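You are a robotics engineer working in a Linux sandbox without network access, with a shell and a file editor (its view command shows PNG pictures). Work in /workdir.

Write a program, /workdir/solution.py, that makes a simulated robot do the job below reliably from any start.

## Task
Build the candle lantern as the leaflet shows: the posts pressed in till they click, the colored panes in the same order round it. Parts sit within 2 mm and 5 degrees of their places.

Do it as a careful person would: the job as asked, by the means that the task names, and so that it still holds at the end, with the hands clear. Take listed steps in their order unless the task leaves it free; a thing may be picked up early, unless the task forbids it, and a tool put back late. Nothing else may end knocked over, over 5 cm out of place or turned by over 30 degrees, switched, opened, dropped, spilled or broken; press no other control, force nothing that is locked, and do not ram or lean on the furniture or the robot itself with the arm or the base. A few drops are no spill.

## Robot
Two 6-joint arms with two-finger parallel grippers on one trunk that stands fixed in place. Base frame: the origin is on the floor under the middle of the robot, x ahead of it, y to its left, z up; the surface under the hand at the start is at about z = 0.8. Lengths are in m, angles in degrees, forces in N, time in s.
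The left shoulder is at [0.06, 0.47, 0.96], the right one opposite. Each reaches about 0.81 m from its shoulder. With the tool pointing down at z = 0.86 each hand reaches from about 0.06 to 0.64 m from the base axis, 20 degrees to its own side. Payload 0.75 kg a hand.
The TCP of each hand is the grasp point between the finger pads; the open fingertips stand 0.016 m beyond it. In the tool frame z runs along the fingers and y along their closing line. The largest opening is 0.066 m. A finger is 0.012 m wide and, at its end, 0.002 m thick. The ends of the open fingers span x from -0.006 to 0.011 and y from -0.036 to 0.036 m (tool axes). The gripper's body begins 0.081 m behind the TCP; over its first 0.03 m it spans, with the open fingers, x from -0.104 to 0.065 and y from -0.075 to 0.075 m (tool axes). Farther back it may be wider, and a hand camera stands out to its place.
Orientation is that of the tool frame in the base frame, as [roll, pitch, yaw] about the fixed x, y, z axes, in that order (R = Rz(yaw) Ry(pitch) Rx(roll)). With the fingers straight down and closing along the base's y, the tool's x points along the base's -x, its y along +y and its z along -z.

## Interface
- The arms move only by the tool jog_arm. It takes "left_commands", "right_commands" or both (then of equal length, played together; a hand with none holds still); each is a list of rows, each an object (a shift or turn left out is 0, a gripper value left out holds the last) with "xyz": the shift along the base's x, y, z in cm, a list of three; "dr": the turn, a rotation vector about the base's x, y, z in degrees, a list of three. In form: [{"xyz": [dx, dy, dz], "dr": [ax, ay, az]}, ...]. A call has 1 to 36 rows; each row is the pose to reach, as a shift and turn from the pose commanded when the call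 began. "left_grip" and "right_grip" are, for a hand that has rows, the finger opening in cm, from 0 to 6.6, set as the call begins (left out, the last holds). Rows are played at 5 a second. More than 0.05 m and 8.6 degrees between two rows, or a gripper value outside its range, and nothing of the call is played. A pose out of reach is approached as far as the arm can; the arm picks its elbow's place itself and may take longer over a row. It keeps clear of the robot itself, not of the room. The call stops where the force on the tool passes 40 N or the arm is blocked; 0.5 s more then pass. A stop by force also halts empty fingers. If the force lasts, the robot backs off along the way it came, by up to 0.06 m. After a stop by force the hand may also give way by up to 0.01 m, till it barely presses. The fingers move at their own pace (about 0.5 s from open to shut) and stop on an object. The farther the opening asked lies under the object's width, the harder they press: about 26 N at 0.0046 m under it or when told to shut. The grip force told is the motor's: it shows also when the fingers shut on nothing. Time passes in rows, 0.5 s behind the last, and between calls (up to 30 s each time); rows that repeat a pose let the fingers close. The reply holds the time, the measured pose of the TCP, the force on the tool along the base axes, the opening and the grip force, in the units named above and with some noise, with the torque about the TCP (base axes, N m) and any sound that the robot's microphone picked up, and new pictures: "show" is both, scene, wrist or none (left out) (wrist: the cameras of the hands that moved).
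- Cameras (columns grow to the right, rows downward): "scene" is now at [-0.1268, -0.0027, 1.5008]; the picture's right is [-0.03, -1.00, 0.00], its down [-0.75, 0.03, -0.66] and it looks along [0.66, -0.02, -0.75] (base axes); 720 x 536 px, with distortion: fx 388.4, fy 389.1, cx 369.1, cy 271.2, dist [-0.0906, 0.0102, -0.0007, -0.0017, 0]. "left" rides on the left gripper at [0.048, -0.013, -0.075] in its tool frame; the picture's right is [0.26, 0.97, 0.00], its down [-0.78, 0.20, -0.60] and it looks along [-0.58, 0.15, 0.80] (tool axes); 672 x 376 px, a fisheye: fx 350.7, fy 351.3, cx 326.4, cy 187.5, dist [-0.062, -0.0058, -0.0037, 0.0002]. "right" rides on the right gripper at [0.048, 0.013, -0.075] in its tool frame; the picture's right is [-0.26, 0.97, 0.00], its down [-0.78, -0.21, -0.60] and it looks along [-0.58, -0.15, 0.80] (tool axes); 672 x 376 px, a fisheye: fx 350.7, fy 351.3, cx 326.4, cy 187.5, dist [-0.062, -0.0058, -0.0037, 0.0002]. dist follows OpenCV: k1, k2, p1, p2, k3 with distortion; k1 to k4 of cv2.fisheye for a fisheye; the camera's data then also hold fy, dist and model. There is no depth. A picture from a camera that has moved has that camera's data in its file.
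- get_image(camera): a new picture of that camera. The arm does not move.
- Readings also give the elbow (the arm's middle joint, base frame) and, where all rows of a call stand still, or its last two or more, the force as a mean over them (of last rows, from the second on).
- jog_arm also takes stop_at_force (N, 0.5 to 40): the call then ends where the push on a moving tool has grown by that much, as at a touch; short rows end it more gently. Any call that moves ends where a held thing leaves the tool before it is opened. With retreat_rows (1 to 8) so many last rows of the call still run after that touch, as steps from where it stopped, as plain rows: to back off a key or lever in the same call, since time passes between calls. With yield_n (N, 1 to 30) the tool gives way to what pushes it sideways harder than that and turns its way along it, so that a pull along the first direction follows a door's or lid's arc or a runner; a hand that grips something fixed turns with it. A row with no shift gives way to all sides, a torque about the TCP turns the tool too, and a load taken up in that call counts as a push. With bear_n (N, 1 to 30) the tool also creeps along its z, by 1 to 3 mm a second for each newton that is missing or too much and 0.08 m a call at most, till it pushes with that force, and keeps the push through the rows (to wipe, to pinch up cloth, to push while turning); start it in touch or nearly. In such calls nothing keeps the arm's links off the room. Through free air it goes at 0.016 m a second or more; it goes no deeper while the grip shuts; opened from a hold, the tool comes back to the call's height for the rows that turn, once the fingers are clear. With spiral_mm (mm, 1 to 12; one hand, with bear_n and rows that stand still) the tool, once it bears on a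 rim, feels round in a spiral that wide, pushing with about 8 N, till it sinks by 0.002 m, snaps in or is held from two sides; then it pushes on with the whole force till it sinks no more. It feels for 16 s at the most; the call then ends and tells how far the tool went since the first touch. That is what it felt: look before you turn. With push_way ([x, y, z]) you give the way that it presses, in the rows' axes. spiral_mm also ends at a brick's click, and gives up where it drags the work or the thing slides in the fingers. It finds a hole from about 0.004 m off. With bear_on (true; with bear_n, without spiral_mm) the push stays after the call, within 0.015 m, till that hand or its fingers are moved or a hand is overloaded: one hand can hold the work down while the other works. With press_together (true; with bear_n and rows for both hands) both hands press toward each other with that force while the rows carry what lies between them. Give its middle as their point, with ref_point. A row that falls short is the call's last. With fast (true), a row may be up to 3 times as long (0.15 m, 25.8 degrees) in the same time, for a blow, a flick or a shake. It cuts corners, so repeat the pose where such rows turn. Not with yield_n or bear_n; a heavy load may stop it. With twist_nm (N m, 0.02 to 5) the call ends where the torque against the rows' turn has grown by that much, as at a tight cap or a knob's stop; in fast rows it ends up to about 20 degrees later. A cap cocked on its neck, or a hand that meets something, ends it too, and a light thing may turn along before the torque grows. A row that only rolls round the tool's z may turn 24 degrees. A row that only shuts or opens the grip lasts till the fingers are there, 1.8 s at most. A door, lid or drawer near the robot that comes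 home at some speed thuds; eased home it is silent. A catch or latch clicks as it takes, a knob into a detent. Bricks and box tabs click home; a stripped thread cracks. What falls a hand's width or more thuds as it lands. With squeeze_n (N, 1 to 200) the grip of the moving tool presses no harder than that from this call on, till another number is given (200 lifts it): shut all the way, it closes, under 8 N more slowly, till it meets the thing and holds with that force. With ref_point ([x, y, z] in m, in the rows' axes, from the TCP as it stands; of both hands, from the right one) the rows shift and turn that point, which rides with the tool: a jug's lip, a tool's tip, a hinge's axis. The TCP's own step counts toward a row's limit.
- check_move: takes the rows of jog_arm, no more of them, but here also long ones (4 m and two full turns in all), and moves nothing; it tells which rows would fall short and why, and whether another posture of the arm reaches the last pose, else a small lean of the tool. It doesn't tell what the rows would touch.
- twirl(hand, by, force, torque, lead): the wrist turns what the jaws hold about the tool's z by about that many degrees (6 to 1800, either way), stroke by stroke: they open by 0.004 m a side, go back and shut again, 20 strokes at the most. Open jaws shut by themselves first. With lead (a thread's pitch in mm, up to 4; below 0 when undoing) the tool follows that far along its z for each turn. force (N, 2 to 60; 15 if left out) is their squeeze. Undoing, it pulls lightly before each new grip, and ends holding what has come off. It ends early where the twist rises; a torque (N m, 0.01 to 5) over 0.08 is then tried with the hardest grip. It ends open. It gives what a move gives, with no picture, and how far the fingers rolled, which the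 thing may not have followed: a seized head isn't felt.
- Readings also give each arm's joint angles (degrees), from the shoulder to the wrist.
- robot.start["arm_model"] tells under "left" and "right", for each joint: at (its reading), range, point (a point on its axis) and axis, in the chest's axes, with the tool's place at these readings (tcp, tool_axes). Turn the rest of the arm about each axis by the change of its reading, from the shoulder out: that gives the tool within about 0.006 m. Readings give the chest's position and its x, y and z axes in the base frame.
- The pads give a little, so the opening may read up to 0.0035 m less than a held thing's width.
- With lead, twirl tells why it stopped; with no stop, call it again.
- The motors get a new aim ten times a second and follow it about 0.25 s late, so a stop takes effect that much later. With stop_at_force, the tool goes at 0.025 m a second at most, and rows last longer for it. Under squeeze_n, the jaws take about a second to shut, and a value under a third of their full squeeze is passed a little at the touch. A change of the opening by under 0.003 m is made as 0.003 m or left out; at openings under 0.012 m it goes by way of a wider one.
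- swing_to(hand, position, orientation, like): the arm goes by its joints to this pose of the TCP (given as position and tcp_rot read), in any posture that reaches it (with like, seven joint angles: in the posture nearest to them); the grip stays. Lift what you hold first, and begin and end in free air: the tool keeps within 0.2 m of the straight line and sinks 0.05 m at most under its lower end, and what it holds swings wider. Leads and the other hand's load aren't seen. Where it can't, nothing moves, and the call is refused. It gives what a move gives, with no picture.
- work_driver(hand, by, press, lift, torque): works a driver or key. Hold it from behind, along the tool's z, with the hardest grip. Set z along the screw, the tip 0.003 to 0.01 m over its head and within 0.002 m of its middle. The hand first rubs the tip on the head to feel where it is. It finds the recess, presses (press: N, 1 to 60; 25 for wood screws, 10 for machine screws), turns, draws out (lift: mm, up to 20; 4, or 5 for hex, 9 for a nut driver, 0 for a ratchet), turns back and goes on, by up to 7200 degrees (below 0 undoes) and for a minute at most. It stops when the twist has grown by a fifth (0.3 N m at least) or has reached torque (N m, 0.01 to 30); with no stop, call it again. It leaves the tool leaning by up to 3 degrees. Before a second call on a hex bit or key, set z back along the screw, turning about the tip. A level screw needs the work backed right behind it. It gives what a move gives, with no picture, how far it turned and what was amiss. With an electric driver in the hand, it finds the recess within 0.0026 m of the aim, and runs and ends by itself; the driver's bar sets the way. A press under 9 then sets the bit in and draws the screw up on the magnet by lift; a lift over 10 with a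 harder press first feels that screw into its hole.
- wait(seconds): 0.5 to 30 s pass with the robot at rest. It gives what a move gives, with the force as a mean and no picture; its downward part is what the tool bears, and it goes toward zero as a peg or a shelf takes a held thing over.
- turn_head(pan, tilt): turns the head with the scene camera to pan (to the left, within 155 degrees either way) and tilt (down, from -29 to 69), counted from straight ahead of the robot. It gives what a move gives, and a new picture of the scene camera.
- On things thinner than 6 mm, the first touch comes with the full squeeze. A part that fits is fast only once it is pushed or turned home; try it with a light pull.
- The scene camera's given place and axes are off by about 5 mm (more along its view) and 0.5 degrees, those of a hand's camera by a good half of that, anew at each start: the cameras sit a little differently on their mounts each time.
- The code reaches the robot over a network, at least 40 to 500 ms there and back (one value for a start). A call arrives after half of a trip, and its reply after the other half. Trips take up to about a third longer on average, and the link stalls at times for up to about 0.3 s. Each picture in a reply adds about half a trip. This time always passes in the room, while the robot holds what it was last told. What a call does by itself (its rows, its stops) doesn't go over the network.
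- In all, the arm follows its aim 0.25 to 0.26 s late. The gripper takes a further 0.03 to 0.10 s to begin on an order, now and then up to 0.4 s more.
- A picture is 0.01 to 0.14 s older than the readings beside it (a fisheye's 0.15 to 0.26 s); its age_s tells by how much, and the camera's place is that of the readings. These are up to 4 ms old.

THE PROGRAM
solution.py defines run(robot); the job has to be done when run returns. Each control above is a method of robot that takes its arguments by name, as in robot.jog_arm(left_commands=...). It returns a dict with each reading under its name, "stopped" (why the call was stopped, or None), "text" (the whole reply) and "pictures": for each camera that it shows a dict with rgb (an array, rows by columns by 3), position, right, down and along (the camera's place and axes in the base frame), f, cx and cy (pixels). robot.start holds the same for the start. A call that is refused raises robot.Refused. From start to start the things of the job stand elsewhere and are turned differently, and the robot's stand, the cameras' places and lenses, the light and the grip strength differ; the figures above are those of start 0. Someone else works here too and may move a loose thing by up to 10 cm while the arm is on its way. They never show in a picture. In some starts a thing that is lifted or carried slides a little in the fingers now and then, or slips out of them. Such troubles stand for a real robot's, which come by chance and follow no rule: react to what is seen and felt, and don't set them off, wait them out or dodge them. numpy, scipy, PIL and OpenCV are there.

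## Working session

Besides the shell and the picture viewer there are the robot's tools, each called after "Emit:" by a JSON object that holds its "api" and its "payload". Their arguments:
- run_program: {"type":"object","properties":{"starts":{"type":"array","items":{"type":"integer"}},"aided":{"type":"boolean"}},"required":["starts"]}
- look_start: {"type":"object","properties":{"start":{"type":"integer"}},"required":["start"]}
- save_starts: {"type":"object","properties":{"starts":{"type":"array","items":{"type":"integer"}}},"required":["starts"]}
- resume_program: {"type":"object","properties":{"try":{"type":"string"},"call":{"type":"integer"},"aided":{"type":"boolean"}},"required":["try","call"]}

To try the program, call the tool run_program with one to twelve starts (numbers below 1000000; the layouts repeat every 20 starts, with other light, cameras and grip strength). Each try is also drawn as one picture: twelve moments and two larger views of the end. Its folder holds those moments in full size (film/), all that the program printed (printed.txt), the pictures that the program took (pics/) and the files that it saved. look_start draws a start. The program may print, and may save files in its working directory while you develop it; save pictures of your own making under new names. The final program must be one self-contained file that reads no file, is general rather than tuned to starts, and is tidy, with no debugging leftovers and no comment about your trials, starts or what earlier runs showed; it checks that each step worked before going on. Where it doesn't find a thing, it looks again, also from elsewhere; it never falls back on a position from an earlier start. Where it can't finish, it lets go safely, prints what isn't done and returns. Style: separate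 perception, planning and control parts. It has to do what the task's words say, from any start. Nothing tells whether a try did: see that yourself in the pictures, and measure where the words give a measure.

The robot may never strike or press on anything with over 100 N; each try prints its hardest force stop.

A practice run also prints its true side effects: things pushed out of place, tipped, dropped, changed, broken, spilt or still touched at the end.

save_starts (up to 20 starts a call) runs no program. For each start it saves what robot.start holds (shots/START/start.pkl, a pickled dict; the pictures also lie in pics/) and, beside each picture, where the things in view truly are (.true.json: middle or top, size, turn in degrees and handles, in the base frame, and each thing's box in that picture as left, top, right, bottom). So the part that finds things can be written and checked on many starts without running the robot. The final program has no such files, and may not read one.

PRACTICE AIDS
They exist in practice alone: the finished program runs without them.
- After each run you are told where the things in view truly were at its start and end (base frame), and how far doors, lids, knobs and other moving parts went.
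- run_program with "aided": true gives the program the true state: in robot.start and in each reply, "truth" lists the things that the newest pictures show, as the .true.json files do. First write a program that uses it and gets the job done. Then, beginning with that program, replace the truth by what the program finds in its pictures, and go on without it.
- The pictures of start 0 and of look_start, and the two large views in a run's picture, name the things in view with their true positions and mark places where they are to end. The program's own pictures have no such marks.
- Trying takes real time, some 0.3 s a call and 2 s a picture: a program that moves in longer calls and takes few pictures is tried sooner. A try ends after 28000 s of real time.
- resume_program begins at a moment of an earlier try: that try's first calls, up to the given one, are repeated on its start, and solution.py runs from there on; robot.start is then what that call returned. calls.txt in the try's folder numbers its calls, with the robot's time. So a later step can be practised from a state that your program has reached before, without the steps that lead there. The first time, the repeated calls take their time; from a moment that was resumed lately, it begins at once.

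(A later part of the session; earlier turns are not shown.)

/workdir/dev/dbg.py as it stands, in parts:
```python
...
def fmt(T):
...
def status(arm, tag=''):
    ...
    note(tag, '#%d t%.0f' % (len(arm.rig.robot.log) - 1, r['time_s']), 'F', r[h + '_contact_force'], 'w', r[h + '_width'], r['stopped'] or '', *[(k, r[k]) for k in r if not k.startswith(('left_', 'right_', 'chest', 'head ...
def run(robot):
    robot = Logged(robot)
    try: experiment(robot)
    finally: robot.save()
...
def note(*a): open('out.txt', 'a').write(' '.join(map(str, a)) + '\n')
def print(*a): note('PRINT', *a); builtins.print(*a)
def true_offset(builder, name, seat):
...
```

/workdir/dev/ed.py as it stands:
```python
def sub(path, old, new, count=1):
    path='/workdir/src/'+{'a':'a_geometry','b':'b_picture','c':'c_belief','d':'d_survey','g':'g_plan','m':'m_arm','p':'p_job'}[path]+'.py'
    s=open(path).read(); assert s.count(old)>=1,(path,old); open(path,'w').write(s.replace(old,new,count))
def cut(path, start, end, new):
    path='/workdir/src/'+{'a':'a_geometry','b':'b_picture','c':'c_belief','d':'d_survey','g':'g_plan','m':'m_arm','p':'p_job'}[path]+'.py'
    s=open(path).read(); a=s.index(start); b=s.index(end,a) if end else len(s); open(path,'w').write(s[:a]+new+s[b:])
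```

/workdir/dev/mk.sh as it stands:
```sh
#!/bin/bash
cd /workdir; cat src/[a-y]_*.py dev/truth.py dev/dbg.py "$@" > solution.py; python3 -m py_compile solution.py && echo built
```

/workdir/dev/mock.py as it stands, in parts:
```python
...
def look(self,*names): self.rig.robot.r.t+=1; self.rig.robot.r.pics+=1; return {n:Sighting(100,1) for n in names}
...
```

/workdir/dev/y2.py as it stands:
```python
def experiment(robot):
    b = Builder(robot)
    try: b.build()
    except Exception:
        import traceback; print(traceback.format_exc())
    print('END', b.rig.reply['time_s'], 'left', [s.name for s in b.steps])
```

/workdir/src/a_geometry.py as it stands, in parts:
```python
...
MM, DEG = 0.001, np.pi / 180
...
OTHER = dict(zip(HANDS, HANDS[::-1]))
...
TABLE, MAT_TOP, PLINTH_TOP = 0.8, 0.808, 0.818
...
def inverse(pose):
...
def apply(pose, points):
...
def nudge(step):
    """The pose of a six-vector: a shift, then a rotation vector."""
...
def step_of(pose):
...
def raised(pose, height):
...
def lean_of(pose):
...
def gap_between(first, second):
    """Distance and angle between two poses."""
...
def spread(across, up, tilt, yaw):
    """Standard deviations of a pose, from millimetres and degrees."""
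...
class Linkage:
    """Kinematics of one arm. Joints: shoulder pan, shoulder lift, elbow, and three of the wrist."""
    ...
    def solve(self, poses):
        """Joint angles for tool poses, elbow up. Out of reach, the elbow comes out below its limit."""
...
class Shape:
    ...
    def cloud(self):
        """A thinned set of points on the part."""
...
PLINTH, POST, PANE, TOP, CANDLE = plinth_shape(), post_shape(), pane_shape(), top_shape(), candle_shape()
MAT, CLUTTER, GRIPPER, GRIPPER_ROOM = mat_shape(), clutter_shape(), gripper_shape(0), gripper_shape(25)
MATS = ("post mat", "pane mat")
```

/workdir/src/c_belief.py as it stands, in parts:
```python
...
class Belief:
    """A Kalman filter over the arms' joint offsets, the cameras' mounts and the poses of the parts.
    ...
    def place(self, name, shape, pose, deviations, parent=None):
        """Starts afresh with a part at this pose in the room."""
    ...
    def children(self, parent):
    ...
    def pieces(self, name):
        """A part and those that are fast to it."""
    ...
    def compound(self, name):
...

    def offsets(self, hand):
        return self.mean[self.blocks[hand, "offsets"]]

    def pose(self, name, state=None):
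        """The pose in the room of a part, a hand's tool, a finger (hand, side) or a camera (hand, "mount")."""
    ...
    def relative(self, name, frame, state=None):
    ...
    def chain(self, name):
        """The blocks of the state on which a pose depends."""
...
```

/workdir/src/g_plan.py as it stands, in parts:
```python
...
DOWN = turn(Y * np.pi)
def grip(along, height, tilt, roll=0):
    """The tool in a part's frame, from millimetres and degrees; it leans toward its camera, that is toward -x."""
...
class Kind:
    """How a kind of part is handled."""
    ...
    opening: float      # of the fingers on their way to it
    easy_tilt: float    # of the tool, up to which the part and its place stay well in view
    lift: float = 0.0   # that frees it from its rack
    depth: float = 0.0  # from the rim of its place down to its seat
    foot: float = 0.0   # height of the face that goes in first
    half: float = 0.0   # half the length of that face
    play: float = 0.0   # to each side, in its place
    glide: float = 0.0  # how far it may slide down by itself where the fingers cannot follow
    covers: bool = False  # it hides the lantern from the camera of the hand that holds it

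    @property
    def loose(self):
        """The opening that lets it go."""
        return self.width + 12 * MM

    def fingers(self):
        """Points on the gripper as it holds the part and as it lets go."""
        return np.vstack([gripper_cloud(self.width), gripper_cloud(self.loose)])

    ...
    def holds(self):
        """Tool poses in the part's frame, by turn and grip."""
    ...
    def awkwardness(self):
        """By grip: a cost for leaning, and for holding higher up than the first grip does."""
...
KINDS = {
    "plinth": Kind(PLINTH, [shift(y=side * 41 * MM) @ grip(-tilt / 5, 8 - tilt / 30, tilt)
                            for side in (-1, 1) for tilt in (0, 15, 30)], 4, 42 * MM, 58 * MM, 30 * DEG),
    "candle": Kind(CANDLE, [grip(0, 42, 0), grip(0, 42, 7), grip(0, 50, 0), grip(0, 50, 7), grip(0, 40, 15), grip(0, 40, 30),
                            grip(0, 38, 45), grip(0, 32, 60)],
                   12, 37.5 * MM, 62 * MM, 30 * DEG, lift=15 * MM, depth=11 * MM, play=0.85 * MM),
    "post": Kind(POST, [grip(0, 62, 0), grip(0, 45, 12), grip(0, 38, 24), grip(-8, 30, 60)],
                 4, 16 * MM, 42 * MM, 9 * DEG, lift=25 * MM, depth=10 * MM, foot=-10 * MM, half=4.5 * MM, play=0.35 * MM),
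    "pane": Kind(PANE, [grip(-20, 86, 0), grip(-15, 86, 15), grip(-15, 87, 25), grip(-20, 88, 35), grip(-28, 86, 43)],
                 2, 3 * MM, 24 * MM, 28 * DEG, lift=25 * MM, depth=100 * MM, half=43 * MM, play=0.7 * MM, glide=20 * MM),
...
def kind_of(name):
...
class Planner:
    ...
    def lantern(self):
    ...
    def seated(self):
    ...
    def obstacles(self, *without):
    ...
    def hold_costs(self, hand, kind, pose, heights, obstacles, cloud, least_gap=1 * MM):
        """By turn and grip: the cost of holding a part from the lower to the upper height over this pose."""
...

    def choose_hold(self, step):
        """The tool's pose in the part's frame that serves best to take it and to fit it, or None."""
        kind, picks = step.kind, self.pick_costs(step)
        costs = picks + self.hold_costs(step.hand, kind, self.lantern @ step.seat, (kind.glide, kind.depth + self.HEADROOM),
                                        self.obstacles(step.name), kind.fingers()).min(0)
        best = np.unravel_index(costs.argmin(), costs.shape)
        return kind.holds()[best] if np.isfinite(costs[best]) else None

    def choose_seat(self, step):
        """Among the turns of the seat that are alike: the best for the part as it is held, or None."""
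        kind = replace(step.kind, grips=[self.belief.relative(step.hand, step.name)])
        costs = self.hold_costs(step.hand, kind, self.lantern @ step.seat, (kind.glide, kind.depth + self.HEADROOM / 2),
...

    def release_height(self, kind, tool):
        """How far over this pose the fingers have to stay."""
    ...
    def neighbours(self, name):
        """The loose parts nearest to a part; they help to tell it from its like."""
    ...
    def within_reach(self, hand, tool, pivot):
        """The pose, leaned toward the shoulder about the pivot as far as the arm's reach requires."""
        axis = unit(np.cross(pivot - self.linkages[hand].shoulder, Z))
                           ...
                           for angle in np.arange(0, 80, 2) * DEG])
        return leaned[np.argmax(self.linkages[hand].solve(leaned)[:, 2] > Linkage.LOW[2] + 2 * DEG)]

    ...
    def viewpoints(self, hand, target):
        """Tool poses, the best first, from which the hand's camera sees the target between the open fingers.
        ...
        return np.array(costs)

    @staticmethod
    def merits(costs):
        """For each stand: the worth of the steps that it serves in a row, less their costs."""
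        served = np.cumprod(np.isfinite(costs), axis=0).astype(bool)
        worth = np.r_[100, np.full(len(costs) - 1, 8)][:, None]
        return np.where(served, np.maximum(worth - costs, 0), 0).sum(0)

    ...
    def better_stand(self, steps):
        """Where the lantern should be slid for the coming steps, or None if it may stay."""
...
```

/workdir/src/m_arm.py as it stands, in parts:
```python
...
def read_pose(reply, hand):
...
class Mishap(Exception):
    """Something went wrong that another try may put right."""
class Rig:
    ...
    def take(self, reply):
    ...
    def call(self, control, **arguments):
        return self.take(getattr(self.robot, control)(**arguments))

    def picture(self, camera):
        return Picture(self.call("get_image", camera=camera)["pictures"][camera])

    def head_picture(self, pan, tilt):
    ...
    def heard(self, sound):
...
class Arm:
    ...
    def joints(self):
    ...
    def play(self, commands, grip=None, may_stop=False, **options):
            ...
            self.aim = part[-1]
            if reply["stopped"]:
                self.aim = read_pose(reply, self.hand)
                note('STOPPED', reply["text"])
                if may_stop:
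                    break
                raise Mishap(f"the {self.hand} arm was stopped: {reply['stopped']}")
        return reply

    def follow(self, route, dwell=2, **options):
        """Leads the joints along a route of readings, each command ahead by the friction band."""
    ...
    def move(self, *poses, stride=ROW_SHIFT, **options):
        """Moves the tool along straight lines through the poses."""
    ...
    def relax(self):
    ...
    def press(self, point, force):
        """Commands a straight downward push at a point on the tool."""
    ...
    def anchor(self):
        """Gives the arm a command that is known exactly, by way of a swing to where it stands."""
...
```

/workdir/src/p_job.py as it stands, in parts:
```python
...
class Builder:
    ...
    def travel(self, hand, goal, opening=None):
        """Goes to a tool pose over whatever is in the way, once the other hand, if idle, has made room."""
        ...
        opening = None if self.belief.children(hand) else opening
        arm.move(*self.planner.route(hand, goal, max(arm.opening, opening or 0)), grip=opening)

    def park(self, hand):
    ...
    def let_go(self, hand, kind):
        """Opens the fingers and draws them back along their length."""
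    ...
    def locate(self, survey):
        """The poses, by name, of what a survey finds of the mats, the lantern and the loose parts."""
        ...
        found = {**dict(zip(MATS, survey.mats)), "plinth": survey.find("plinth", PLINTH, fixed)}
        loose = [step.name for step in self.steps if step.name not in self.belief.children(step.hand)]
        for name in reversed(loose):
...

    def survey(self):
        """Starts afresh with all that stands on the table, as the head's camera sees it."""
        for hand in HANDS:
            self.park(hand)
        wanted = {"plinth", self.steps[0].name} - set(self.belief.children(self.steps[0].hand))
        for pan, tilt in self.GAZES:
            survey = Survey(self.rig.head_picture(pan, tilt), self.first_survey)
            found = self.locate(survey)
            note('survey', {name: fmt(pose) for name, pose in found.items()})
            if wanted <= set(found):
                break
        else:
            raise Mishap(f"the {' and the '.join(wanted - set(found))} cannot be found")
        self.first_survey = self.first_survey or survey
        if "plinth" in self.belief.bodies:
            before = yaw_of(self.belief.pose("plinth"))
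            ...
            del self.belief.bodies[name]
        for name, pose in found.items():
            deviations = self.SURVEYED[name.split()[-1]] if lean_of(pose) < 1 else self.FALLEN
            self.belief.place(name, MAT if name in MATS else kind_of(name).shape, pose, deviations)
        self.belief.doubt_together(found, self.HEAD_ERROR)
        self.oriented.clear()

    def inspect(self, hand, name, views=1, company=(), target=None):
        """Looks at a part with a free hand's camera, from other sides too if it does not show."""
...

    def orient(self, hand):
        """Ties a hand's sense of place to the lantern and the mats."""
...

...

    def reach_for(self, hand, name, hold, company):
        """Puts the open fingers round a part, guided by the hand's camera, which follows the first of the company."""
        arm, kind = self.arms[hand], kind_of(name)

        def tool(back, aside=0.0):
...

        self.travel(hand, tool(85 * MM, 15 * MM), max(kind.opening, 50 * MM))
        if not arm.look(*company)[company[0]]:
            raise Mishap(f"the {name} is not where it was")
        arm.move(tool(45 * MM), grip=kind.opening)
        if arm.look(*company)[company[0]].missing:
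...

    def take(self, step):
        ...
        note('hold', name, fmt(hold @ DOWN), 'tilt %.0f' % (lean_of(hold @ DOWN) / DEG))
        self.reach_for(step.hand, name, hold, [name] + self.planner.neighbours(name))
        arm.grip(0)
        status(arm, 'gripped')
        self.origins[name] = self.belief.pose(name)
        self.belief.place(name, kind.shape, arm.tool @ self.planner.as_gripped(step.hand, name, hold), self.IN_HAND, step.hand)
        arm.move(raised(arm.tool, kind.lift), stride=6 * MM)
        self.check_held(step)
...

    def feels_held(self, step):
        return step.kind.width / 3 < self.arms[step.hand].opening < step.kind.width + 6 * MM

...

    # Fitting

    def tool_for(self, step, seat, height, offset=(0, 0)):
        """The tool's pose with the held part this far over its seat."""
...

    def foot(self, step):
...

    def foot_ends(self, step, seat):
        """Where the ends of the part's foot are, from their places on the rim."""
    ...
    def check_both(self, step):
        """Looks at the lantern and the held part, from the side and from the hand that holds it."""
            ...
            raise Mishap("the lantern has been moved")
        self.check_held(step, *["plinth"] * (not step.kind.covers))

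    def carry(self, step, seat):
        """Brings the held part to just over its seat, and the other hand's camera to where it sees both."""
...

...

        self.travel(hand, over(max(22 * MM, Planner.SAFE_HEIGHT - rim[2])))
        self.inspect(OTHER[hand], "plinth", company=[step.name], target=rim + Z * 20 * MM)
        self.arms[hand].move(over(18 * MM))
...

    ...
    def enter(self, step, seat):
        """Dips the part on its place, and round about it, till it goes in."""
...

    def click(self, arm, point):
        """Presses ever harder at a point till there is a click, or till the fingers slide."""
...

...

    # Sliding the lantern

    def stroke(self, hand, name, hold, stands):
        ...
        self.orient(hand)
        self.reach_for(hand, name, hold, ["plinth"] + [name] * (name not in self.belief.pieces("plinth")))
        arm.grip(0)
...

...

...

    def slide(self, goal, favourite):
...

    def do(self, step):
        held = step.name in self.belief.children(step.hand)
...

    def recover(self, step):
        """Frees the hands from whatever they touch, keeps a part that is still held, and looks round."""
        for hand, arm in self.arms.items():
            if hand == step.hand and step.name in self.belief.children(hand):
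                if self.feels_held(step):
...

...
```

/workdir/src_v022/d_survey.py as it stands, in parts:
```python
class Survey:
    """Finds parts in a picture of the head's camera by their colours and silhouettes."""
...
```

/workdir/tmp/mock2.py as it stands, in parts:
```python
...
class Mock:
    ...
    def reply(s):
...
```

```bash
cd /workdir && python3 - <<'EOF'
exec(open('/workdir/dev/ed.py').read())
sub('g','''        return leaned[np.argmax(self.linkages[hand].solve(leaned)[:, 2] > Linkage.LOW[2] + 2 * DEG)]''',
'''        joints = self.linkages[hand].solve(leaned)
        return leaned[np.argmax((joints[:, 2] > Linkage.LOW[2] + 2 * DEG) & (joints[:, 4] < Linkage.HIGH[4] - 2 * DEG))]''')
sub('g','''as far as the arm's reach requires."""''','''as far as elbow and wrist require."""''')
sub('m','''            if reply["stopped"]:
                self.aim = read_pose(reply, self.hand)
                note('STOPPED', reply["text"])
                if may_stop:
                    break
                raise Mishap(f"the {self.hand} arm was stopped: {reply['stopped']}")
''','''            trouble = reply["stopped"] or next((key for key in reply if "out of reach" in key), None)
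            if trouble:
                self.aim = read_pose(reply, self.hand)
                note('STOPPED', reply["text"])
                if may_stop:
                    break
                raise Mishap(f"the {self.hand} arm was stopped: {trouble}")
''')
sub('g','''    "pane": Kind(''','''    "pin": Kind(POST, [grip(0, 118, 0), grip(0, 118, 12), grip(0, 117, 24)], 4, 6 * MM, 26 * MM, 9 * DEG),
    "pane": Kind(''')
sub('g','''    def choose_seat(self, step):''','''    def choose_push(self, step):
        """The tool's pose in a post's frame at which the fingertips stand on it, round its pin."""
        kind = KINDS["pin"]
        costs = kind.awkwardness() + self.hold_costs(step.hand, kind, self.belief.pose(step.name), (0, 0),
                                                     self.obstacles(step.name), kind.fingers())
        return self.cheapest(kind, costs)

    def choose_seat(self, step):''')
sub('g','''        best = np.unravel_index(costs.argmin(), costs.shape)
        return kind.holds()[best] if np.isfinite(costs[best]) else None
''','''        return self.cheapest(kind, costs)
''')
sub('g','''    def choose_hold(self, step):''','''    @staticmethod
    def cheapest(kind, costs):
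        best = np.unravel_index(costs.argmin(), costs.shape)
        return kind.holds()[best] if np.isfinite(costs[best]) else None

    def choose_hold(self, step):''')
EOF
grep -n "true_offset\|RESULT" runs/023_start*/out.txt | cut -c1-230
```

```text
runs/023_start21/out.txt:41:RESULT candle Sighting(points=41, match=0.7560975609756098) [-0.61 -0.41 -0.31] mm [0.3 0.1 0. ] deg ('true', [0.459, 0.121, 0.831], -39.0, 0, ('rel', [-0.1, -1.0, -11.0]))
runs/023_start21/out.txt:73:RESULT first post Sighting(points=96, match=0.9895833333333334) [ 0.67 -0.02 -0.16] mm [ 0.5 -0.   2. ] deg ('true', [0.408, 0.167, 0.869], 3.0, 0, ('rel', [-48.6, 47.6, 0.5]))
runs/023_start21/out.txt:114:RESULT second post Sighting(points=108, match=0.9629629629629629) [ 0.26 -0.63  0.42] mm [0.5 0.3 0.3] deg ('true', [0.504, 0.173, 0.869], 3.0, 0, ('rel', [47.6, 48.6, 0.5]))
runs/023_start21/out.txt:146:RESULT third post Sighting(points=92, match=0.9782608695652174) [ 0.16 -0.51 -0.06] mm [ 0.3 -0.2  0.6] deg ('true', [0.413, 0.071, 0.869], 3.0, 0, ('rel', [-48.6, -48.5, 0.5]))
runs/023_start21/out.txt:185:RESULT fourth post Sighting(points=78, match=0.8974358974358975) [0.65 0.34 0.47] mm [-0.2  0.3 -2.8] deg ('true', [0.509, 0.077, 0.869], -87.0, 0, ('rel', [48.6, -47.6, 0.5]))
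runs/023_start21/out.txt:241:RESULT pink pane Sighting(points=28, match=0.9642857142857143) [ 0.   -0.16  0.72] mm [ 0.1  0.5 -0.2] deg ('true', [0.414, 0.047, 0.867], -169.0, 0, ('rel', [-0.3, -48.8, -0.0]))
runs/023_start21/out.txt:275:RESULT blue pane Sighting(points=18, match=1.0) [ 0.    0.27 -1.51] mm [-0.5 -0.2 -0.5] deg ('true', [0.358, 0.086, 0.867], -79.0, 0, ('rel', [-47.9, 0.1, -0.0]))
runs/023_start21/out.txt:315:RESULT green pane Sighting(points=33, match=1.0) [-0.   -0.12  0.44] mm [ 0.   0.2 -0.7] deg ('true', [0.355, 0.084, 0.867], -81.0, 0, ('rel', [47.4, -1.4, -0.0]))
runs/023_start21/out.txt:349:RESULT yellow pane Sighting(points=19, match=1.0) [ 0.    0.22 -1.32] mm [-0.4 -0.  -0.1] deg ('true', [0.41, 0.043, 0.867], -171.0, 0, ('rel', [-0.5, 47.7, -0.0]))
runs/023_start21/out.txt:380:RESULT top Sighting(points=247, match=0.8866396761133604) [-0.29 -0.36  0.73] mm [-0.  -0.1 -0.2] deg ('true', [0.403, 0.09, 0.947], -81.0, 0, ('rel', [-1.0, 0.2, 100.5]))
runs/023_start30/out.txt:50:RESULT candle Sighting(points=39, match=0.7435897435897436) [-0.51  0.04  0.06] mm [ 0.9 -0.1  0. ] deg ('true', [0.492, 0.075, 0.831], 168.0, 0, ('rel', [0.1, -1.0, -11.0]))
runs/023_start30/out.txt:90:RESULT first post Sighting(points=80, match=0.95) [ 1.04 -0.41  0.31] mm [0.6 0.  2.4] deg ('true', [0.448, 0.127, 0.869], -7.0, 0, ('rel', [48.4, -48.0, 0.5]))
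runs/023_start30/out.txt:140:RESULT second post Sighting(points=70, match=0.9857142857142858) [0.81 0.29 0.21] mm [-0.6 -0.1 -1.8] deg ('true', [0.544, 0.119, 0.869], -94.0, 0, ('rel', [-48.0, -48.4, 0.5]))
runs/023_start30/out.txt:197:RESULT third post Sighting(points=97, match=0.8865979381443299) [-0.91 -0.22  1.44] mm [ 1.2 -0.4 -3.4] deg ('true', [0.44, 0.031, 0.869], 85.0, 0, ('rel', [48.0, 48.4, 0.5]))
runs/023_start30/out.txt:274:RESULT fourth post Sighting(points=112, match=0.9821428571428571) [-0.21 -0.65 -1.34] mm [ 0.6 -0.2 -0.6] deg ('true', [0.451, 0.067, 0.869], 125.0, 0, ('rel', [-48.0, 48.3, 0.5]))
runs/023_start30/out.txt:324:RESULT pink pane Sighting(points=16, match=0.8125) [-0.    0.28 -1.56] mm [-0.5  0.   0. ] deg ('true', [0.493, -0.069, 0.867], 163.0, 0, ('rel', [-47.8, -1.0, -0.0]))
runs/023_start30/out.txt:379:RESULT blue pane Sighting(points=36, match=1.0) [ 0.   -0.08  0.6 ] mm [ 0.2 -0.   0.2] deg ('true', [0.461, -0.009, 0.867], -107.0, 0, ('rel', [0.2, 47.1, -0.0]))
runs/023_start30/out.txt:419:RESULT green pane Sighting(points=18, match=0.7777777777777778) [ 0.    0.22 -1.26] mm [-0.4 -0.  -0. ] deg ('true', [0.553, -0.036, 0.867], -107.0, 0, ('rel', [1.0, -47.8, -0.0]))
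runs/023_start30/out.txt:465:RESULT yellow pane Sighting(points=35, match=1.0) [-0.   -0.02  0.36] mm [ 0.2 -0.2 -0.2] deg ('true', [0.446, -0.022, 0.867], -94.0, 0, ('rel', [48.2, -0.6, -0.0]))
runs/023_start30/out.txt:493:RESULT top Sighting(points=277, match=0.9747292418772563) [0.51 0.59 0.45] mm [-0.   0.1 -0.2] deg ('true', [0.495, -0.026, 0.947], 176.0, 0, ('rel', [-1.0, -0.1, 100.5]))
runs/023_start35/out.txt:38:RESULT candle Sighting(points=39, match=0.8461538461538461) [-0.03  0.09 -0.6 ] mm [-0.1  0.9  0. ] deg ('true', [0.423, 0.092, 0.831], 23.0, 0, ('rel', [-1.4, 0.3, -11.0]))
runs/023_start35/out.txt:71:RESULT first post Sighting(points=97, match=0.979381443298969) [ 0.47  0.6  -1.25] mm [-0.4  0.7  0.3] deg ('true', [0.41, 0.158, 0.869], -33.0, 0, ('rel', [-48.2, 48.6, 0.5]))
runs/023_start35/out.txt:102:RESULT second post Sighting(points=138, match=0.9565217391304348) [-0.14  0.51  1.18] mm [-0.3 -0.4 -2.7] deg ('true', [0.49, 0.106, 0.869], 147.0, 0, ('rel', [47.2, 48.5, 0.5]))
runs/023_start35/out.txt:134:RESULT third post Sighting(points=107, match=0.9532710280373832) [ 0.48  0.68 -0.82] mm [-0.5  0.5  0.3] deg ('true', [0.358, 0.077, 0.869], -33.0, 0, ('rel', [-47.7, -47.7, 0.5]))
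runs/023_start35/out.txt:167:RESULT fourth post Sighting(points=83, match=0.9397590361445783) [-0.03  0.09  0.99] mm [-0.5 -0.   0.8] deg ('true', [0.438, 0.025, 0.869], -123.0, 0, ('rel', [47.7, -47.7, 0.5]))
runs/023_start35/out.txt:211:RESULT pink pane Sighting(points=34, match=0.9705882352941176) [-0.    0.13  0.24] mm [ 0.6 -0.1  0.2] deg ('true', [0.371, 0.096, 0.867], -168.0, 0, ('rel', [-0.0, 48.1, -0.0]))
runs/023_start35/out.txt:251:RESULT blue pane Sighting(points=23, match=0.8695652173913043) [ 0.01 -0.57  0.04] mm [-1.7  0.2  1. ] deg ('true', [0.429, 0.059, 0.867], -78.0, 0, ('rel', [49.0, -0.2, -0.0]))
runs/023_start35/out.txt:288:RESULT green pane Sighting(points=36, match=0.9722222222222222) [-0.   -0.08  0.63] mm [ 0.2 -0.  -0.1] deg ('true', [0.335, 0.04, 0.867], -78.0, 0, ('rel', [-46.9, 0.8, -0.0]))
runs/023_start35/out.txt:319:RESULT yellow pane Sighting(points=19, match=1.0) [ 0.   -0.26 -1.53] mm [ 0.4 -0.   0. ] deg ('true', [0.392, 0.002, 0.867], 12.0, 0, ('rel', [1.0, -48.3, -0.0]))
runs/023_start35/out.txt:347:RESULT top Sighting(points=245, match=0.926530612244898) [ 0.47  0.22 -0.03] mm [ 0.   0.  -0.1] deg ('true', [0.381, 0.05, 0.947], -78.0, 0, ('rel', [0.2, 1.0, 100.5]))
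runs/023_start38/out.txt:38:RESULT candle Sighting(points=41, match=0.926829268292683) [-0.19  1.13  0.2 ] mm [-0.1 -0.4  0. ] deg ('true', [0.351, 0.118, 0.831], 101.0, 0, ('rel', [0.5, -1.3, -11.0]))
runs/023_start38/out.txt:71:RESULT first post Sighting(points=108, match=0.9537037037037037) [ 0.31  0.38 -0.46] mm [-0.4  0.4 -1.1] deg ('true', [0.375, 0.181, 0.869], -66.0, 0, ('rel', [-47.9, -48.3, 0.5]))
runs/023_start38/out.txt:106:RESULT second post Sighting(points=94, match=0.9787234042553191) [-1.08 -0.14 -1.03] mm [ 0.7 -0.3 -4.6] deg ('true', [0.415, 0.095, 0.869], 116.0, 0, ('rel', [-47.4, 47.5, 0.5]))
runs/023_start38/out.txt:146:RESULT third post Sighting(points=105, match=0.9619047619047619) [0.26 0.73 0.22] mm [-0.2  0.1 -0.1] deg ('true', [0.288, 0.141, 0.869], -64.0, 0, ('rel', [48.3, -47.9, 0.5]))
runs/023_start38/out.txt:177:RESULT fourth post Sighting(points=90, match=0.9888888888888889) [ 0.25  0.09 -0.33] mm [-0.1 -0.1 -1.7] deg ('true', [0.328, 0.054, 0.869], -64.0, 0, ('rel', [48.8, 47.9, 0.5]))
```

```bash
cd /workdir && awk '/===== third/{f=1} /===== pink/{f=0} f' runs/023_start30/out.txt | grep -v "look" | cut -c1-170; awk '/===== fourth/{f=1} /===== pink/{f=0} f' runs/023_start30/out.txt | grep look | sed -n 8,24p
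```

```text
===== third post
hold third post [ 3.  0. 62.] mm [ 0. -0.  0.] deg tilt 0
reach third post [-1.36  0.89  1.32] mm [-0.2  0.  -0. ] deg
gripped #165 t300 F [0.1, -0.2, 0.0] w 0.0151 
held [-1.82 -0.41  1.87] mm [-0.6  0.1 -0.3] deg
view right cam [-0.1  -0.29  0.17] tilt 30
  hover [[-0.19, -0.04, 6.4], [-0.19, -0.04, 6.35]] side 0.17 dq [ 0.02 -0.31  0.08  0.    0.07  0.  ]
  hover [[-0.08, -1.38, 3.25], [-0.08, -1.37, 3.2]] side 1.07 dq [-0.29 -0.21  0.26  0.84 -0.34 -0.36]
  hover [[-0.09, -0.98, 1.87], [-0.09, -1.0, 1.88]] side 0.76 dq [ 0.07 -0.09 -0.04  0.   -0.05  0.  ]
  hover [[0.55, -0.16, 1.47], [0.55, -0.18, 1.44]] side 0.27 dq [-0.03  0.51 -1.27  0.    0.91  0.  ]
  hover [[0.33, 0.43, 1.84], [0.33, 0.41, 1.83]] side 0.54 dq [-0.05  0.15 -0.52  0.    0.46  0.  ]
  hover [[1.13, -0.17, 1.7], [1.13, -0.17, 1.71]] side 0.67 dq [-0.07  0.31 -0.84  0.    0.49  0.  ]
  SINK [0. 0.] [[0.33, 0.57, -1.05], [0.33, 0.58, -1.08]] F [ 5.  -5.3  1.2] free 0.3 q [  48.68   52.2    39.24    2.19   88.03 -134.17]
  hover [[-0.43, -0.53, 3.52], [-0.43, -0.51, 3.51]] side 0.67 dq [ 0.07  0.21 -0.3   0.    0.18  0.  ]
  hover [[0.05, 0.87, 5.68], [0.05, 0.88, 5.68]] side 0.67 dq [-0.07 -0.06  0.63  0.   -0.48  0.  ]
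  hover [[-2.35, 1.05, 8.32], [-2.35, 1.08, 8.26]] side 0.87 dq [ 0.09 -0.01  1.02  0.   -0.51  0.  ]
  hover [[1.33, 0.09, 2.95], [1.33, 0.08, 2.96]] side 0.99 dq [-0.1   0.26 -0.52  0.    0.19  0.  ]
  hover [[0.62, -0.28, 4.15], [0.62, -0.26, 4.15]] side 0.23 dq [-0.02  0.18 -0.12  0.   -0.11  0.  ]
  SINK [0. 0.] [[-0.13, 0.11, -4.02], [-0.13, 0.14, -4.04]] F [ 6.7 -8.7  1.1] free 0.4 q [  48.69   52.96   38.38    2.05   88.56 -134.14]
  seen [[-0.04, 0.11, -4.17], [-0.04, 0.13, -4.19]]
lowered #214 t369 F [-6.2, 7.0, -2.2] w 0.0151 
[[0.17, -0.16, -8.29], [0.17, -0.14, -8.29]] release 0.0
  press 8 z -1.4 #215 t372 F [-3.8, 3.8, 7.5] w 0.0151  ('heard', 'snap')
RESULT third post Sighting(points=97, match=0.8865979381443299) [-0.91 -0.22  1.44] mm [ 1.2 -0.4 -3.4] deg ('true', [0.44, 0.031, 0.869], 85.0, 0, ('rel', [48.0, 48.4, 0
===== fourth post
stroke left third post [-3.  0. 62.] mm [  0.  -0. 180.] deg [489.61  73.71 817.96] mm [ 0.1 -0.1 84.6] deg [510.03  51.33 818.  ] mm [  0.    0.  -57.9] deg
reach third post [0.07 0.18 1.39] mm [ 0.1 -0.1  0. ] deg
gripped #227 t400 F [-6.5, 6.6, -0.5] w 0.0151 
slid #228 t406 F [7.7, -5.1, 2.8] w 0.0151 
[514.47  53.2  818.  ] mm [  0.    0.  -57.1] deg
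slid more #230 t409 F [-8.5, 6.9, 0.3] w 0.0151 
[513.26  53.46 818.  ] mm [  0.    0.  -57.6] deg
view left cam [-0.12  0.09  0.17] tilt 10
slid to [515.78  52.48 818.3 ] mm [ -0.2  -0.  -55.4] deg goal [510.03  51.33 818.  ] mm [  0.    0.  -57.9] deg
hold fourth post [ 3.  0. 62.] mm [ 0. -0.  0.] deg tilt 0
reach fourth post [-0.47  0.24  1.87] mm [-0.1  0.1  0.1] deg
gripped #241 t431 F [8.7, -1.4, 1.7] w 0.0151 
held [-1.13 -0.5   2.5 ] mm [-0.9  0.3  0.8] deg
view right cam [ 0.01 -0.3   0.18] tilt 30
  hover [[-1.33, -2.51, 7.28], [-1.33, -2.55, 7.29]] side 1.75 dq [ 0.18  0.57 -1.4   0.    0.77  0.42]
  hover [[-0.19, 0.81, 3.41], [-0.19, 0.79, 3.4]] side 0.07 dq [ 0.01 -0.09  0.04  0.    0.16  0.  ]
  SINK [0. 0.] [[-0.02, 0.79, -1.59], [-0.02, 0.77, -1.6]] F [ 2.7 -2.8 11.3] free 2.3 q [ 45.64  46.85  49.57   1.73  82.8  -97.55]
  hover [[-0.35, -1.84, -0.01], [-0.35, -1.92, -0.0]] side 0.69 dq [ 0.07 -0.82  0.97  0.   -1.06  0.58]
  hover [[-0.38, 0.92, 4.53], [-0.38, 0.96, 4.5]] side 0.27 dq [ 0.03  0.22 -0.14  0.    0.24  0.  ]
  hover [[-0.43, 1.79, 2.69], [-0.43, 1.82, 2.66]] side 0.18 dq [ 0.02 -0.43  0.73  0.   -0.21  0.  ]
  SINK [0. 0.] [[-0.21, 2.1, -0.4], [-0.21, 2.13, -0.44]] F [ 1.  -1.  10.5] free 2.4 q [ 45.68  46.58  49.9    1.58  82.2  -97.1 ]
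  hover [[0.16, 1.68, 4.17], [0.16, 1.71, 4.15]] side 0.42 dq [-0.04 -0.48  1.11  0.   -0.58 -0.27]
  hover [[-1.82, 0.22, 0.2], [-1.82, 0.26, 0.17]] side 1.79 dq [ 0.18 -0.29  0.    0.    0.33  0.  ]
  hover [[-1.81, 0.02, 3.66], [-1.81, 0.0, 3.66]] side 1.81 dq [0.18 0.06 0.01 0.   0.09 0.31]
  hover [[-0.33, -1.52, 2.64], [-0.33, -1.57, 2.63]] side 0.60 dq [ 0.06  0.31 -0.66  0.    0.33  0.33]
  hover [[0.41, 1.18, 5.84], [0.41, 1.16, 5.84]] side 0.57 dq [-0.06 -0.23  0.98  0.   -0.67  0.  ]
  hover [[-0.72, 0.28, 4.66], [-0.72, 0.29, 4.67]] side 0.70 dq [ 0.07 -0.11  0.53  0.   -0.38  0.  ]
  hover [[0.13, 0.54, 3.42], [0.13, 0.53, 3.42]] side 0.20 dq [-0.02  0.12 -0.15  0.    0.2   0.  ]
  SINK [0. 0.] [[0.36, 0.96, -1.38], [0.36, 0.95, -1.39]] F [ 2.4 -3.7 12.2] free 2.0 q [ 45.69  46.56  50.03   1.66  82.3  -97.  ]
  hover [[0.14, -3.32, 0.92], [0.14, -3.32, 0.93]] side 0.04 dq [ 0.    0.04 -0.48  0.   -0.19  0.  ]
  SINK [-0.35 -0.06] [[-0.34, 0.18, -5.27], [-0.34, 0.18, -5.29]] F [-0.1 -1.   2.3] free -0.2 q [ 45.67  47.06  49.95   1.61  82.27 -96.93]
  seen [[0.38, -0.17, -5.39], [0.38, -0.16, -5.34]]
lowered #298 t518 F [3.0, -3.7, 2.8] w 0.0151 
[[0.08, 0.04, -8.32], [0.08, 0.03, -8.33]] release 0.0
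  press 8 z -1.3 #299 t522 F [4.8, -4.2, 15.1] w 0.0151  ('heard', 'snap')
RESULT fourth post Sighting(points=112, match=0.9821428571428571) [-0.21 -0.65 -1.34] mm [ 0.6 -0.2 -0.6] deg ('true', [0.451, 0.067, 0.869], 125.0, 0, ('rel', [-48.0, 48
  look 249 right plinth:385/0.87 fourth post:60/0.87
  look 250 left fourth post:220/0.94 plinth:252/0.99
  look 252 right plinth:390/0.88 fourth post:58/0.84
  look 253 left fourth post:220/0.91 plinth:218/0.99
  look 255 right plinth:382/0.87 fourth post:57/0.86
  look 256 left fourth post:222/0.91 plinth:236/0.99
  look 259 right plinth:380/0.89 fourth post:51/0.94
  look 260 left fourth post:221/0.86 plinth:237/0.98
  look 262 right plinth:378/0.87 fourth post:55/0.87
  look 263 left fourth post:224/0.89 plinth:235/0.97
  look 265 right plinth:388/0.86 fourth post:58/0.93
  look 266 left fourth post:223/0.91 plinth:232/0.98
  look 269 right plinth:390/0.86 fourth post:57/0.93
  look 270 left fourth post:223/0.89 plinth:242/0.97
  look 272 right plinth:387/0.89 fourth post:55/0.87
  look 273 left fourth post:222/0.91 plinth:222/0.97
  look 275 right plinth:389/0.86 fourth post:54/0.94
```

```bash
cd /workdir && python3 - <<'EOF'
exec(open('/workdir/dev/ed.py').read())
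sub('m','''        return self.take(getattr(self.robot, control)(**arguments))
''','''        try:
            return self.take(getattr(self.robot, control)(**arguments))
        except self.robot.Refused as refusal:
            raise Mishap(f"the robot refused a call ({refusal})") from None
''')
sub('g','''    covers: bool = False  # it hides the lantern from the camera of the hand that holds it
''','''    covers: bool = False  # it hides the lantern from the camera of the hand that holds it
    clicks: bool = False  # it has to be pressed home
''')
sub('g','''half=4.5 * MM, play=0.35 * MM),''','''half=4.5 * MM, play=0.35 * MM,
                 clicks=True),''')
cut('p','    def survey(self):','        self.first_survey = self.first_survey or survey','''    def survey(self):
        """Starts afresh with all that stands on the table, as the head's camera sees it."""
        step, sights = self.steps[0], []
        for pan, tilt in self.GAZES:
            survey = Survey(self.rig.head_picture(pan, tilt), self.first_survey)
            found = self.locate(survey)
            note('survey', {name: fmt(pose) for name, pose in found.items()})
            if "plinth" in found:
                sights.append((step.name in found, survey, found))
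                if step.name in found or self.holds(step):
                    break
        if not sights:
            raise Mishap("the plinth cannot be found")
        _, survey, found = max(sights, key=lambda sight: sight[0])
''')
cut('p','    def inspect(','    def orient(','''    def glances(self, hand, target, *names):
        """Sightings of the named parts by a free hand's camera, from one side after another."""
        tried = []
        for tool in self.planner.viewpoints(hand, target):
            if len(tried) < 4 and all(gap_between(tool, other)[1] > 35 * DEG for other in tried):
                tried.append(tool)
                self.travel(hand, tool, 66 * MM)
                note('view', hand, 'cam', (self.belief.pose((hand, 'mount'))[:3, 3] - target).round(3), 'tilt %.0f' % (lean_of(tool @ DOWN) / DEG))
                yield self.arms[hand].look(*names)

    def inspect(self, hand, name, views=1, company=(), target=None):
        """Looks at a part till it has been seen so many times."""
        for seen in self.glances(hand, self.belief.middle(name) if target is None else target, name, *company):
            views -= bool(seen[name])
            if views == 0:
                return
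        raise Mishap(f"the {name} is not where it was")

''')
sub('c','''    def offsets(self, hand):''','''    def middle(self, name):
        return apply(self.pose(name), self.compound(name).cloud().mean(0))

    def offsets(self, hand):''')
sub('p','''    def reach_for(self, hand, name, hold, company):
        """Puts the open fingers round a part, guided by the hand's camera, which follows the first of the company."""
        arm, kind = self.arms[hand], kind_of(name)
''','''    def reach_for(self, hand, name, hold, company, opening):
        """Puts the open fingers round a part, guided by the hand's camera, which follows the first of the company."""
        arm = self.arms[hand]
''')
sub('p','max(kind.opening, 50 * MM))','max(opening, 50 * MM))')
sub('p','grip=kind.opening)','grip=opening)')
sub('p','[name] + self.planner.neighbours(name))\n        arm.grip(0)','[name] + self.planner.neighbours(name), kind.opening)\n        arm.grip(0)')
sub('p','(name not in self.belief.pieces("plinth")))','(name not in self.belief.pieces("plinth")), kind_of(name).opening)')
cut('p','    def feels_held(','    # Fitting','''    def holds(self, step):
        return step.name in self.belief.children(step.hand)

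    def feels_held(self, step):
        return step.kind.width / 3 < self.arms[step.hand].opening < step.kind.width + 6 * MM

    def check_held(self, step, *others, seen_already=False):
        """Makes sure that the part is between the fingers, and finds how it sits there."""
        arm, name = self.arms[step.hand], step.name
        if not self.feels_held(step):
            raise Mishap(f"the {name} is not in the hand")
        if not arm.look(name, *others)[name] and not seen_already:
            self.belief.doubt(name, 2.5 * Belief.GRIP_SLACK)
            if not arm.look(name, *others)[name]:
                raise Mishap(f"the {name} is not seen in the hand")

''')
sub('p','''        self.check_held(step, *["plinth"] * (not step.kind.covers))''','''        self.check_held(step, *["plinth"] * (not step.kind.covers), seen_already=bool(side[step.name]))''')
sub('p','target=rim + Z * 20 * MM)','target=np.r_[rim[:2], PLINTH_TOP + 60 * MM])')
cut('p','    def click(self','    # Sliding the lantern','''    def lower(self, step, seat):
        """Takes the part down as far as the fingers can follow."""
        arm, kind = self.arms[step.hand], step.kind
        height = self.planner.release_height(kind, self.tool_for(step, seat, 0))
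        for _ in range(3):
            arm.move(self.tool_for(step, seat, height), stride=max(2 * MM, kind.depth / 12))
            self.check_both(step)
            ends = self.foot_ends(step, seat)
            status(arm, 'lowered'); note((ends / MM).round(2).tolist(), 'release', height)
            if ends[:, 2].mean() + kind.depth - height < 3.5 * MM + kind.glide / 4 and np.abs(ends[:, 1]).max() < 3 * MM:
                return
        raise Mishap(f"the {step.name} sticks on its way down")

    def click(self, arm, point):
        """Presses ever harder at a point till there is a click, or till the fingers slide."""
        start = arm.tool[2, 3]
        for force in range(8, 37, 4):
            if self.rig.heard("snap") or start - arm.tool[2, 3] > 9 * MM:
                break
            arm.press(point, force)
            status(arm, '  press %d z %.1f' % (force, (arm.tool[2, 3] - start) / MM))
        arm.relax()

    def push_home(self, step):
        """Presses a post that stands in its socket down with the fingertips."""
        arm, pin, hold = self.arms[step.hand], KINDS["pin"], self.planner.choose_push(step)
        if hold is None:
            raise Mishap(f"the {step.name} cannot be pressed home")
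        self.reach_for(step.hand, step.name, hold, ["plinth", step.name], pin.opening)
        arm.grip(pin.width + 2 * MM)
        self.click(arm, apply(self.belief.pose(step.name), Z * 100 * MM))
        self.let_go(step.hand, pin)

    def suppose_seated(self, step, seat):
        self.belief.place(step.name, step.kind.shape, self.belief.pose("plinth") @ seat, spread(1, 1.5, 1, 1), "plinth")

    def confirm(self, step, seat, *sightings):
        """Tells whether the part, supposed to be seated, is truly seen there; from then on it rides with the lantern."""
        def sits(sighting):
            miss = step_of(inverse(seat) @ self.belief.relative(step.name, "plinth"))
            note('RESULT', step.name, sighting, fmt(nudge(miss)), true_offset(self, step.name, seat))
            return sighting and sighting.match > 0.65 and np.all(np.abs(miss) < spread(2, 2.5, 3, 5))

        glances = self.glances(step.hand, self.belief.middle(step.name), "plinth", step.name)
        if not any(sits(seen[step.name]) for seen in itertools.chain(sightings, glances)):
            del self.belief.bodies[step.name]
            return False
        if step.kind.clicks and not self.rig.heard("snap"):
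            note('NO CLICK')
            self.push_home(step)
        doubt = spread(0, 0, 0, 0) if step.kind.clicks else spread(0.3, 0.1, 0.1, 0.3)
        self.belief.place(step.name, step.kind.shape, self.belief.pose("plinth") @ seat, doubt, "plinth")
        return True

    def fit(self, step):
        seat = self.planner.choose_seat(step)
        if seat is None:
            raise Mishap(f"the {step.name}'s place is out of reach")
        self.carry(step, seat)
        self.enter(step, seat)
        self.lower(step, seat)
        if step.kind.clicks:
            self.click(self.arms[step.hand], self.foot(step))
        self.suppose_seated(step, seat)
        self.belief.doubt("plinth", spread(1.5, 0, 0, 1))
        self.let_go(step.hand, step.kind)
        if not self.confirm(step, seat, self.arms[OTHER[step.hand]].look("plinth", step.name)):
            raise Mishap(f"the {step.name} is not in its place")

''')
cut('p','    def do(self, step):',None,'''    def fell_into_place(self, step):
        """Looks whether a part that has left the hand sits in its seat."""
        seat, loose = self.planner.quarter @ step.seat, self.belief.bodies.get(step.name)
        self.suppose_seated(step, seat)
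        if self.confirm(step, seat):
            return True
        if loose:
            self.found_at(step.name, loose.pose)
        return False

    def do(self, step):
        self.orient(step.hand)
        if step.name in self.origins and not self.holds(step) and self.fell_into_place(step):
            return
        if step.name not in self.belief.bodies:
            raise Mishap(f"the {step.name} cannot be found")
        if not self.holds(step) and (step.name == "candle" or lean_of(self.belief.pose(step.name)) > 1):
            self.inspect(step.hand, step.name, 2, self.planner.neighbours(step.name))
            note('inspected', fmt(self.belief.pose(step.name)))
        for _ in range(3):
            goal = self.planner.better_stand([later for later in self.steps if later.hand == step.hand])
            if goal is None:
                break
            self.slide(goal, step.hand)
        if not self.holds(step):
            self.take(step)
        self.fit(step)

    def start_afresh(self, step):
        """Frees the hands from whatever they touch, keeps a part that is still held, and looks round."""
        if step.name in self.planner.seated() or self.holds(step) and not self.feels_held(step):
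            del self.belief.bodies[step.name]
        for hand, arm in self.arms.items():
            if not self.belief.children(hand) and arm.opening < 60 * MM:
                arm.grip(arm.opening + 12 * MM, may_stop=True)
        for hand in (step.hand, OTHER[step.hand]):
            self.park(hand)
            self.arms[hand].anchor()
        self.survey()

    def put_back(self, step):
        """Sets a part that could not be fitted down where it came from."""
        arm = self.arms[step.hand]
        tool = self.origins[step.name] @ self.belief.relative(step.hand, step.name)
        self.travel(step.hand, raised(tool, step.kind.lift))
        arm.move(tool, stride=3 * MM, may_stop=True, stop_at_force=15)
        del self.belief.bodies[step.name]
        self.let_go(step.hand, step.kind)

    def build(self):
        """Does the steps in their order, and leaves the hands empty and clear."""
        failures = 0
        while self.steps and failures < self.TRIES:
            step = self.steps[0]
            note('=====', step.name)
            try:
                if failures or step.name not in self.belief.bodies:
                    self.start_afresh(step)
                self.do(step)
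                self.steps.pop(0)
                failures = 0
            except Mishap as mishap:
                print(f"While fitting the {step.name}: {mishap}.")
                failures += 1
        chores = [lambda: self.put_back(step)] * (self.holds(step) and self.feels_held(step))
        for chore in chores + [lambda hand=hand: self.park(hand) for hand in (step.hand, OTHER[step.hand])]:
            try:
                chore()
            except Mishap as mishap:
                print(f"While clearing up: {mishap}.")


def run(robot):
    builder = Builder(robot)
    builder.build()
    left = [step.name for step in builder.steps]
    print(f"Not done: {', '.join(left)}." if left else "The lantern is built.")
''')
sub('p','''        for name, pose in found.items():
            deviations = self.SURVEYED[name.split()[-1]] if lean_of(pose) < 1 else self.FALLEN
            self.belief.place(name, MAT if name in MATS else kind_of(name).shape, pose, deviations)
''','''        for name, pose in found.items():
            self.found_at(name, pose)
''')
sub('p','''    def survey(self):''','''    def found_at(self, name, pose):
        deviations = self.SURVEYED[name.split()[-1]] if lean_of(pose) < 1 else self.FALLEN
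        self.belief.place(name, MAT if name in MATS else kind_of(name).shape, pose, deviations)

    def survey(self):''')
sub('p','''        loose = [step.name for step in self.steps if step.name not in self.belief.children(step.hand)]''','''        loose = [step.name for step in self.steps if not self.holds(step)]''')
sub('p','''        self.origins[name] = self.belief.pose(name)
''','''        self.origins[name] = self.belief.pose(name)
        self.rig.sounds.clear()
''')
sub('p','''        for hand, arm in self.arms.items():
            if not self.belief.children(hand) and arm.opening < 60 * MM:''','''        for hand, arm in self.arms.items():
            if not self.belief.children(hand) and arm.opening < 54 * MM:''')
EOF
sed -i 's/^def run(robot):/def run(robot):/' dev/dbg.py; dev/mk.sh dev/y2.py; python3 dev/mock.py 38; grep -E "^(=====|hold|PRINT|NO CL)" tmp/mock/out.txt
```

```text
built
END 784.000000000025 left []
38 cpu 24 pics 183 limits 0 PRINT END 784.000000000025 left []
===== candle
hold candle [ 2.6 -1.5 42. ] mm [ -0.  -0. -30.] deg tilt 0
===== first post
hold first post [ 3.  0. 62.] mm [ 0. -0.  0.] deg tilt 0
===== second post
hold second post [ 3.  0. 62.] mm [ 0. -0.  0.] deg tilt 0
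===== third post
hold third post [ 3.  0. 62.] mm [ 0. -0.  0.] deg tilt 0
===== fourth post
hold fourth post [ 3.  0. 62.] mm [ 0. -0.  0.] deg tilt 0
===== pink pane
hold pink pane [25.81 -0.   88.05] mm [ 66.   -0.  167.5] deg tilt 43
===== blue pane
hold blue pane [17.54 -0.   89.72] mm [ 54.1  -0.  171.7] deg tilt 35
===== green pane
hold green pane [-12.1    0.    86.78] mm [  0. -15.   0.] deg tilt 15
===== yellow pane
hold yellow pane [12.1  -0.   86.78] mm [ 23.5  -0.  178.5] deg tilt 15
===== top
hold top [ 2.9   0.27 52.73] mm [-19.9 -14.8   2.6] deg tilt 25
PRINT END 784.000000000025 left []
```

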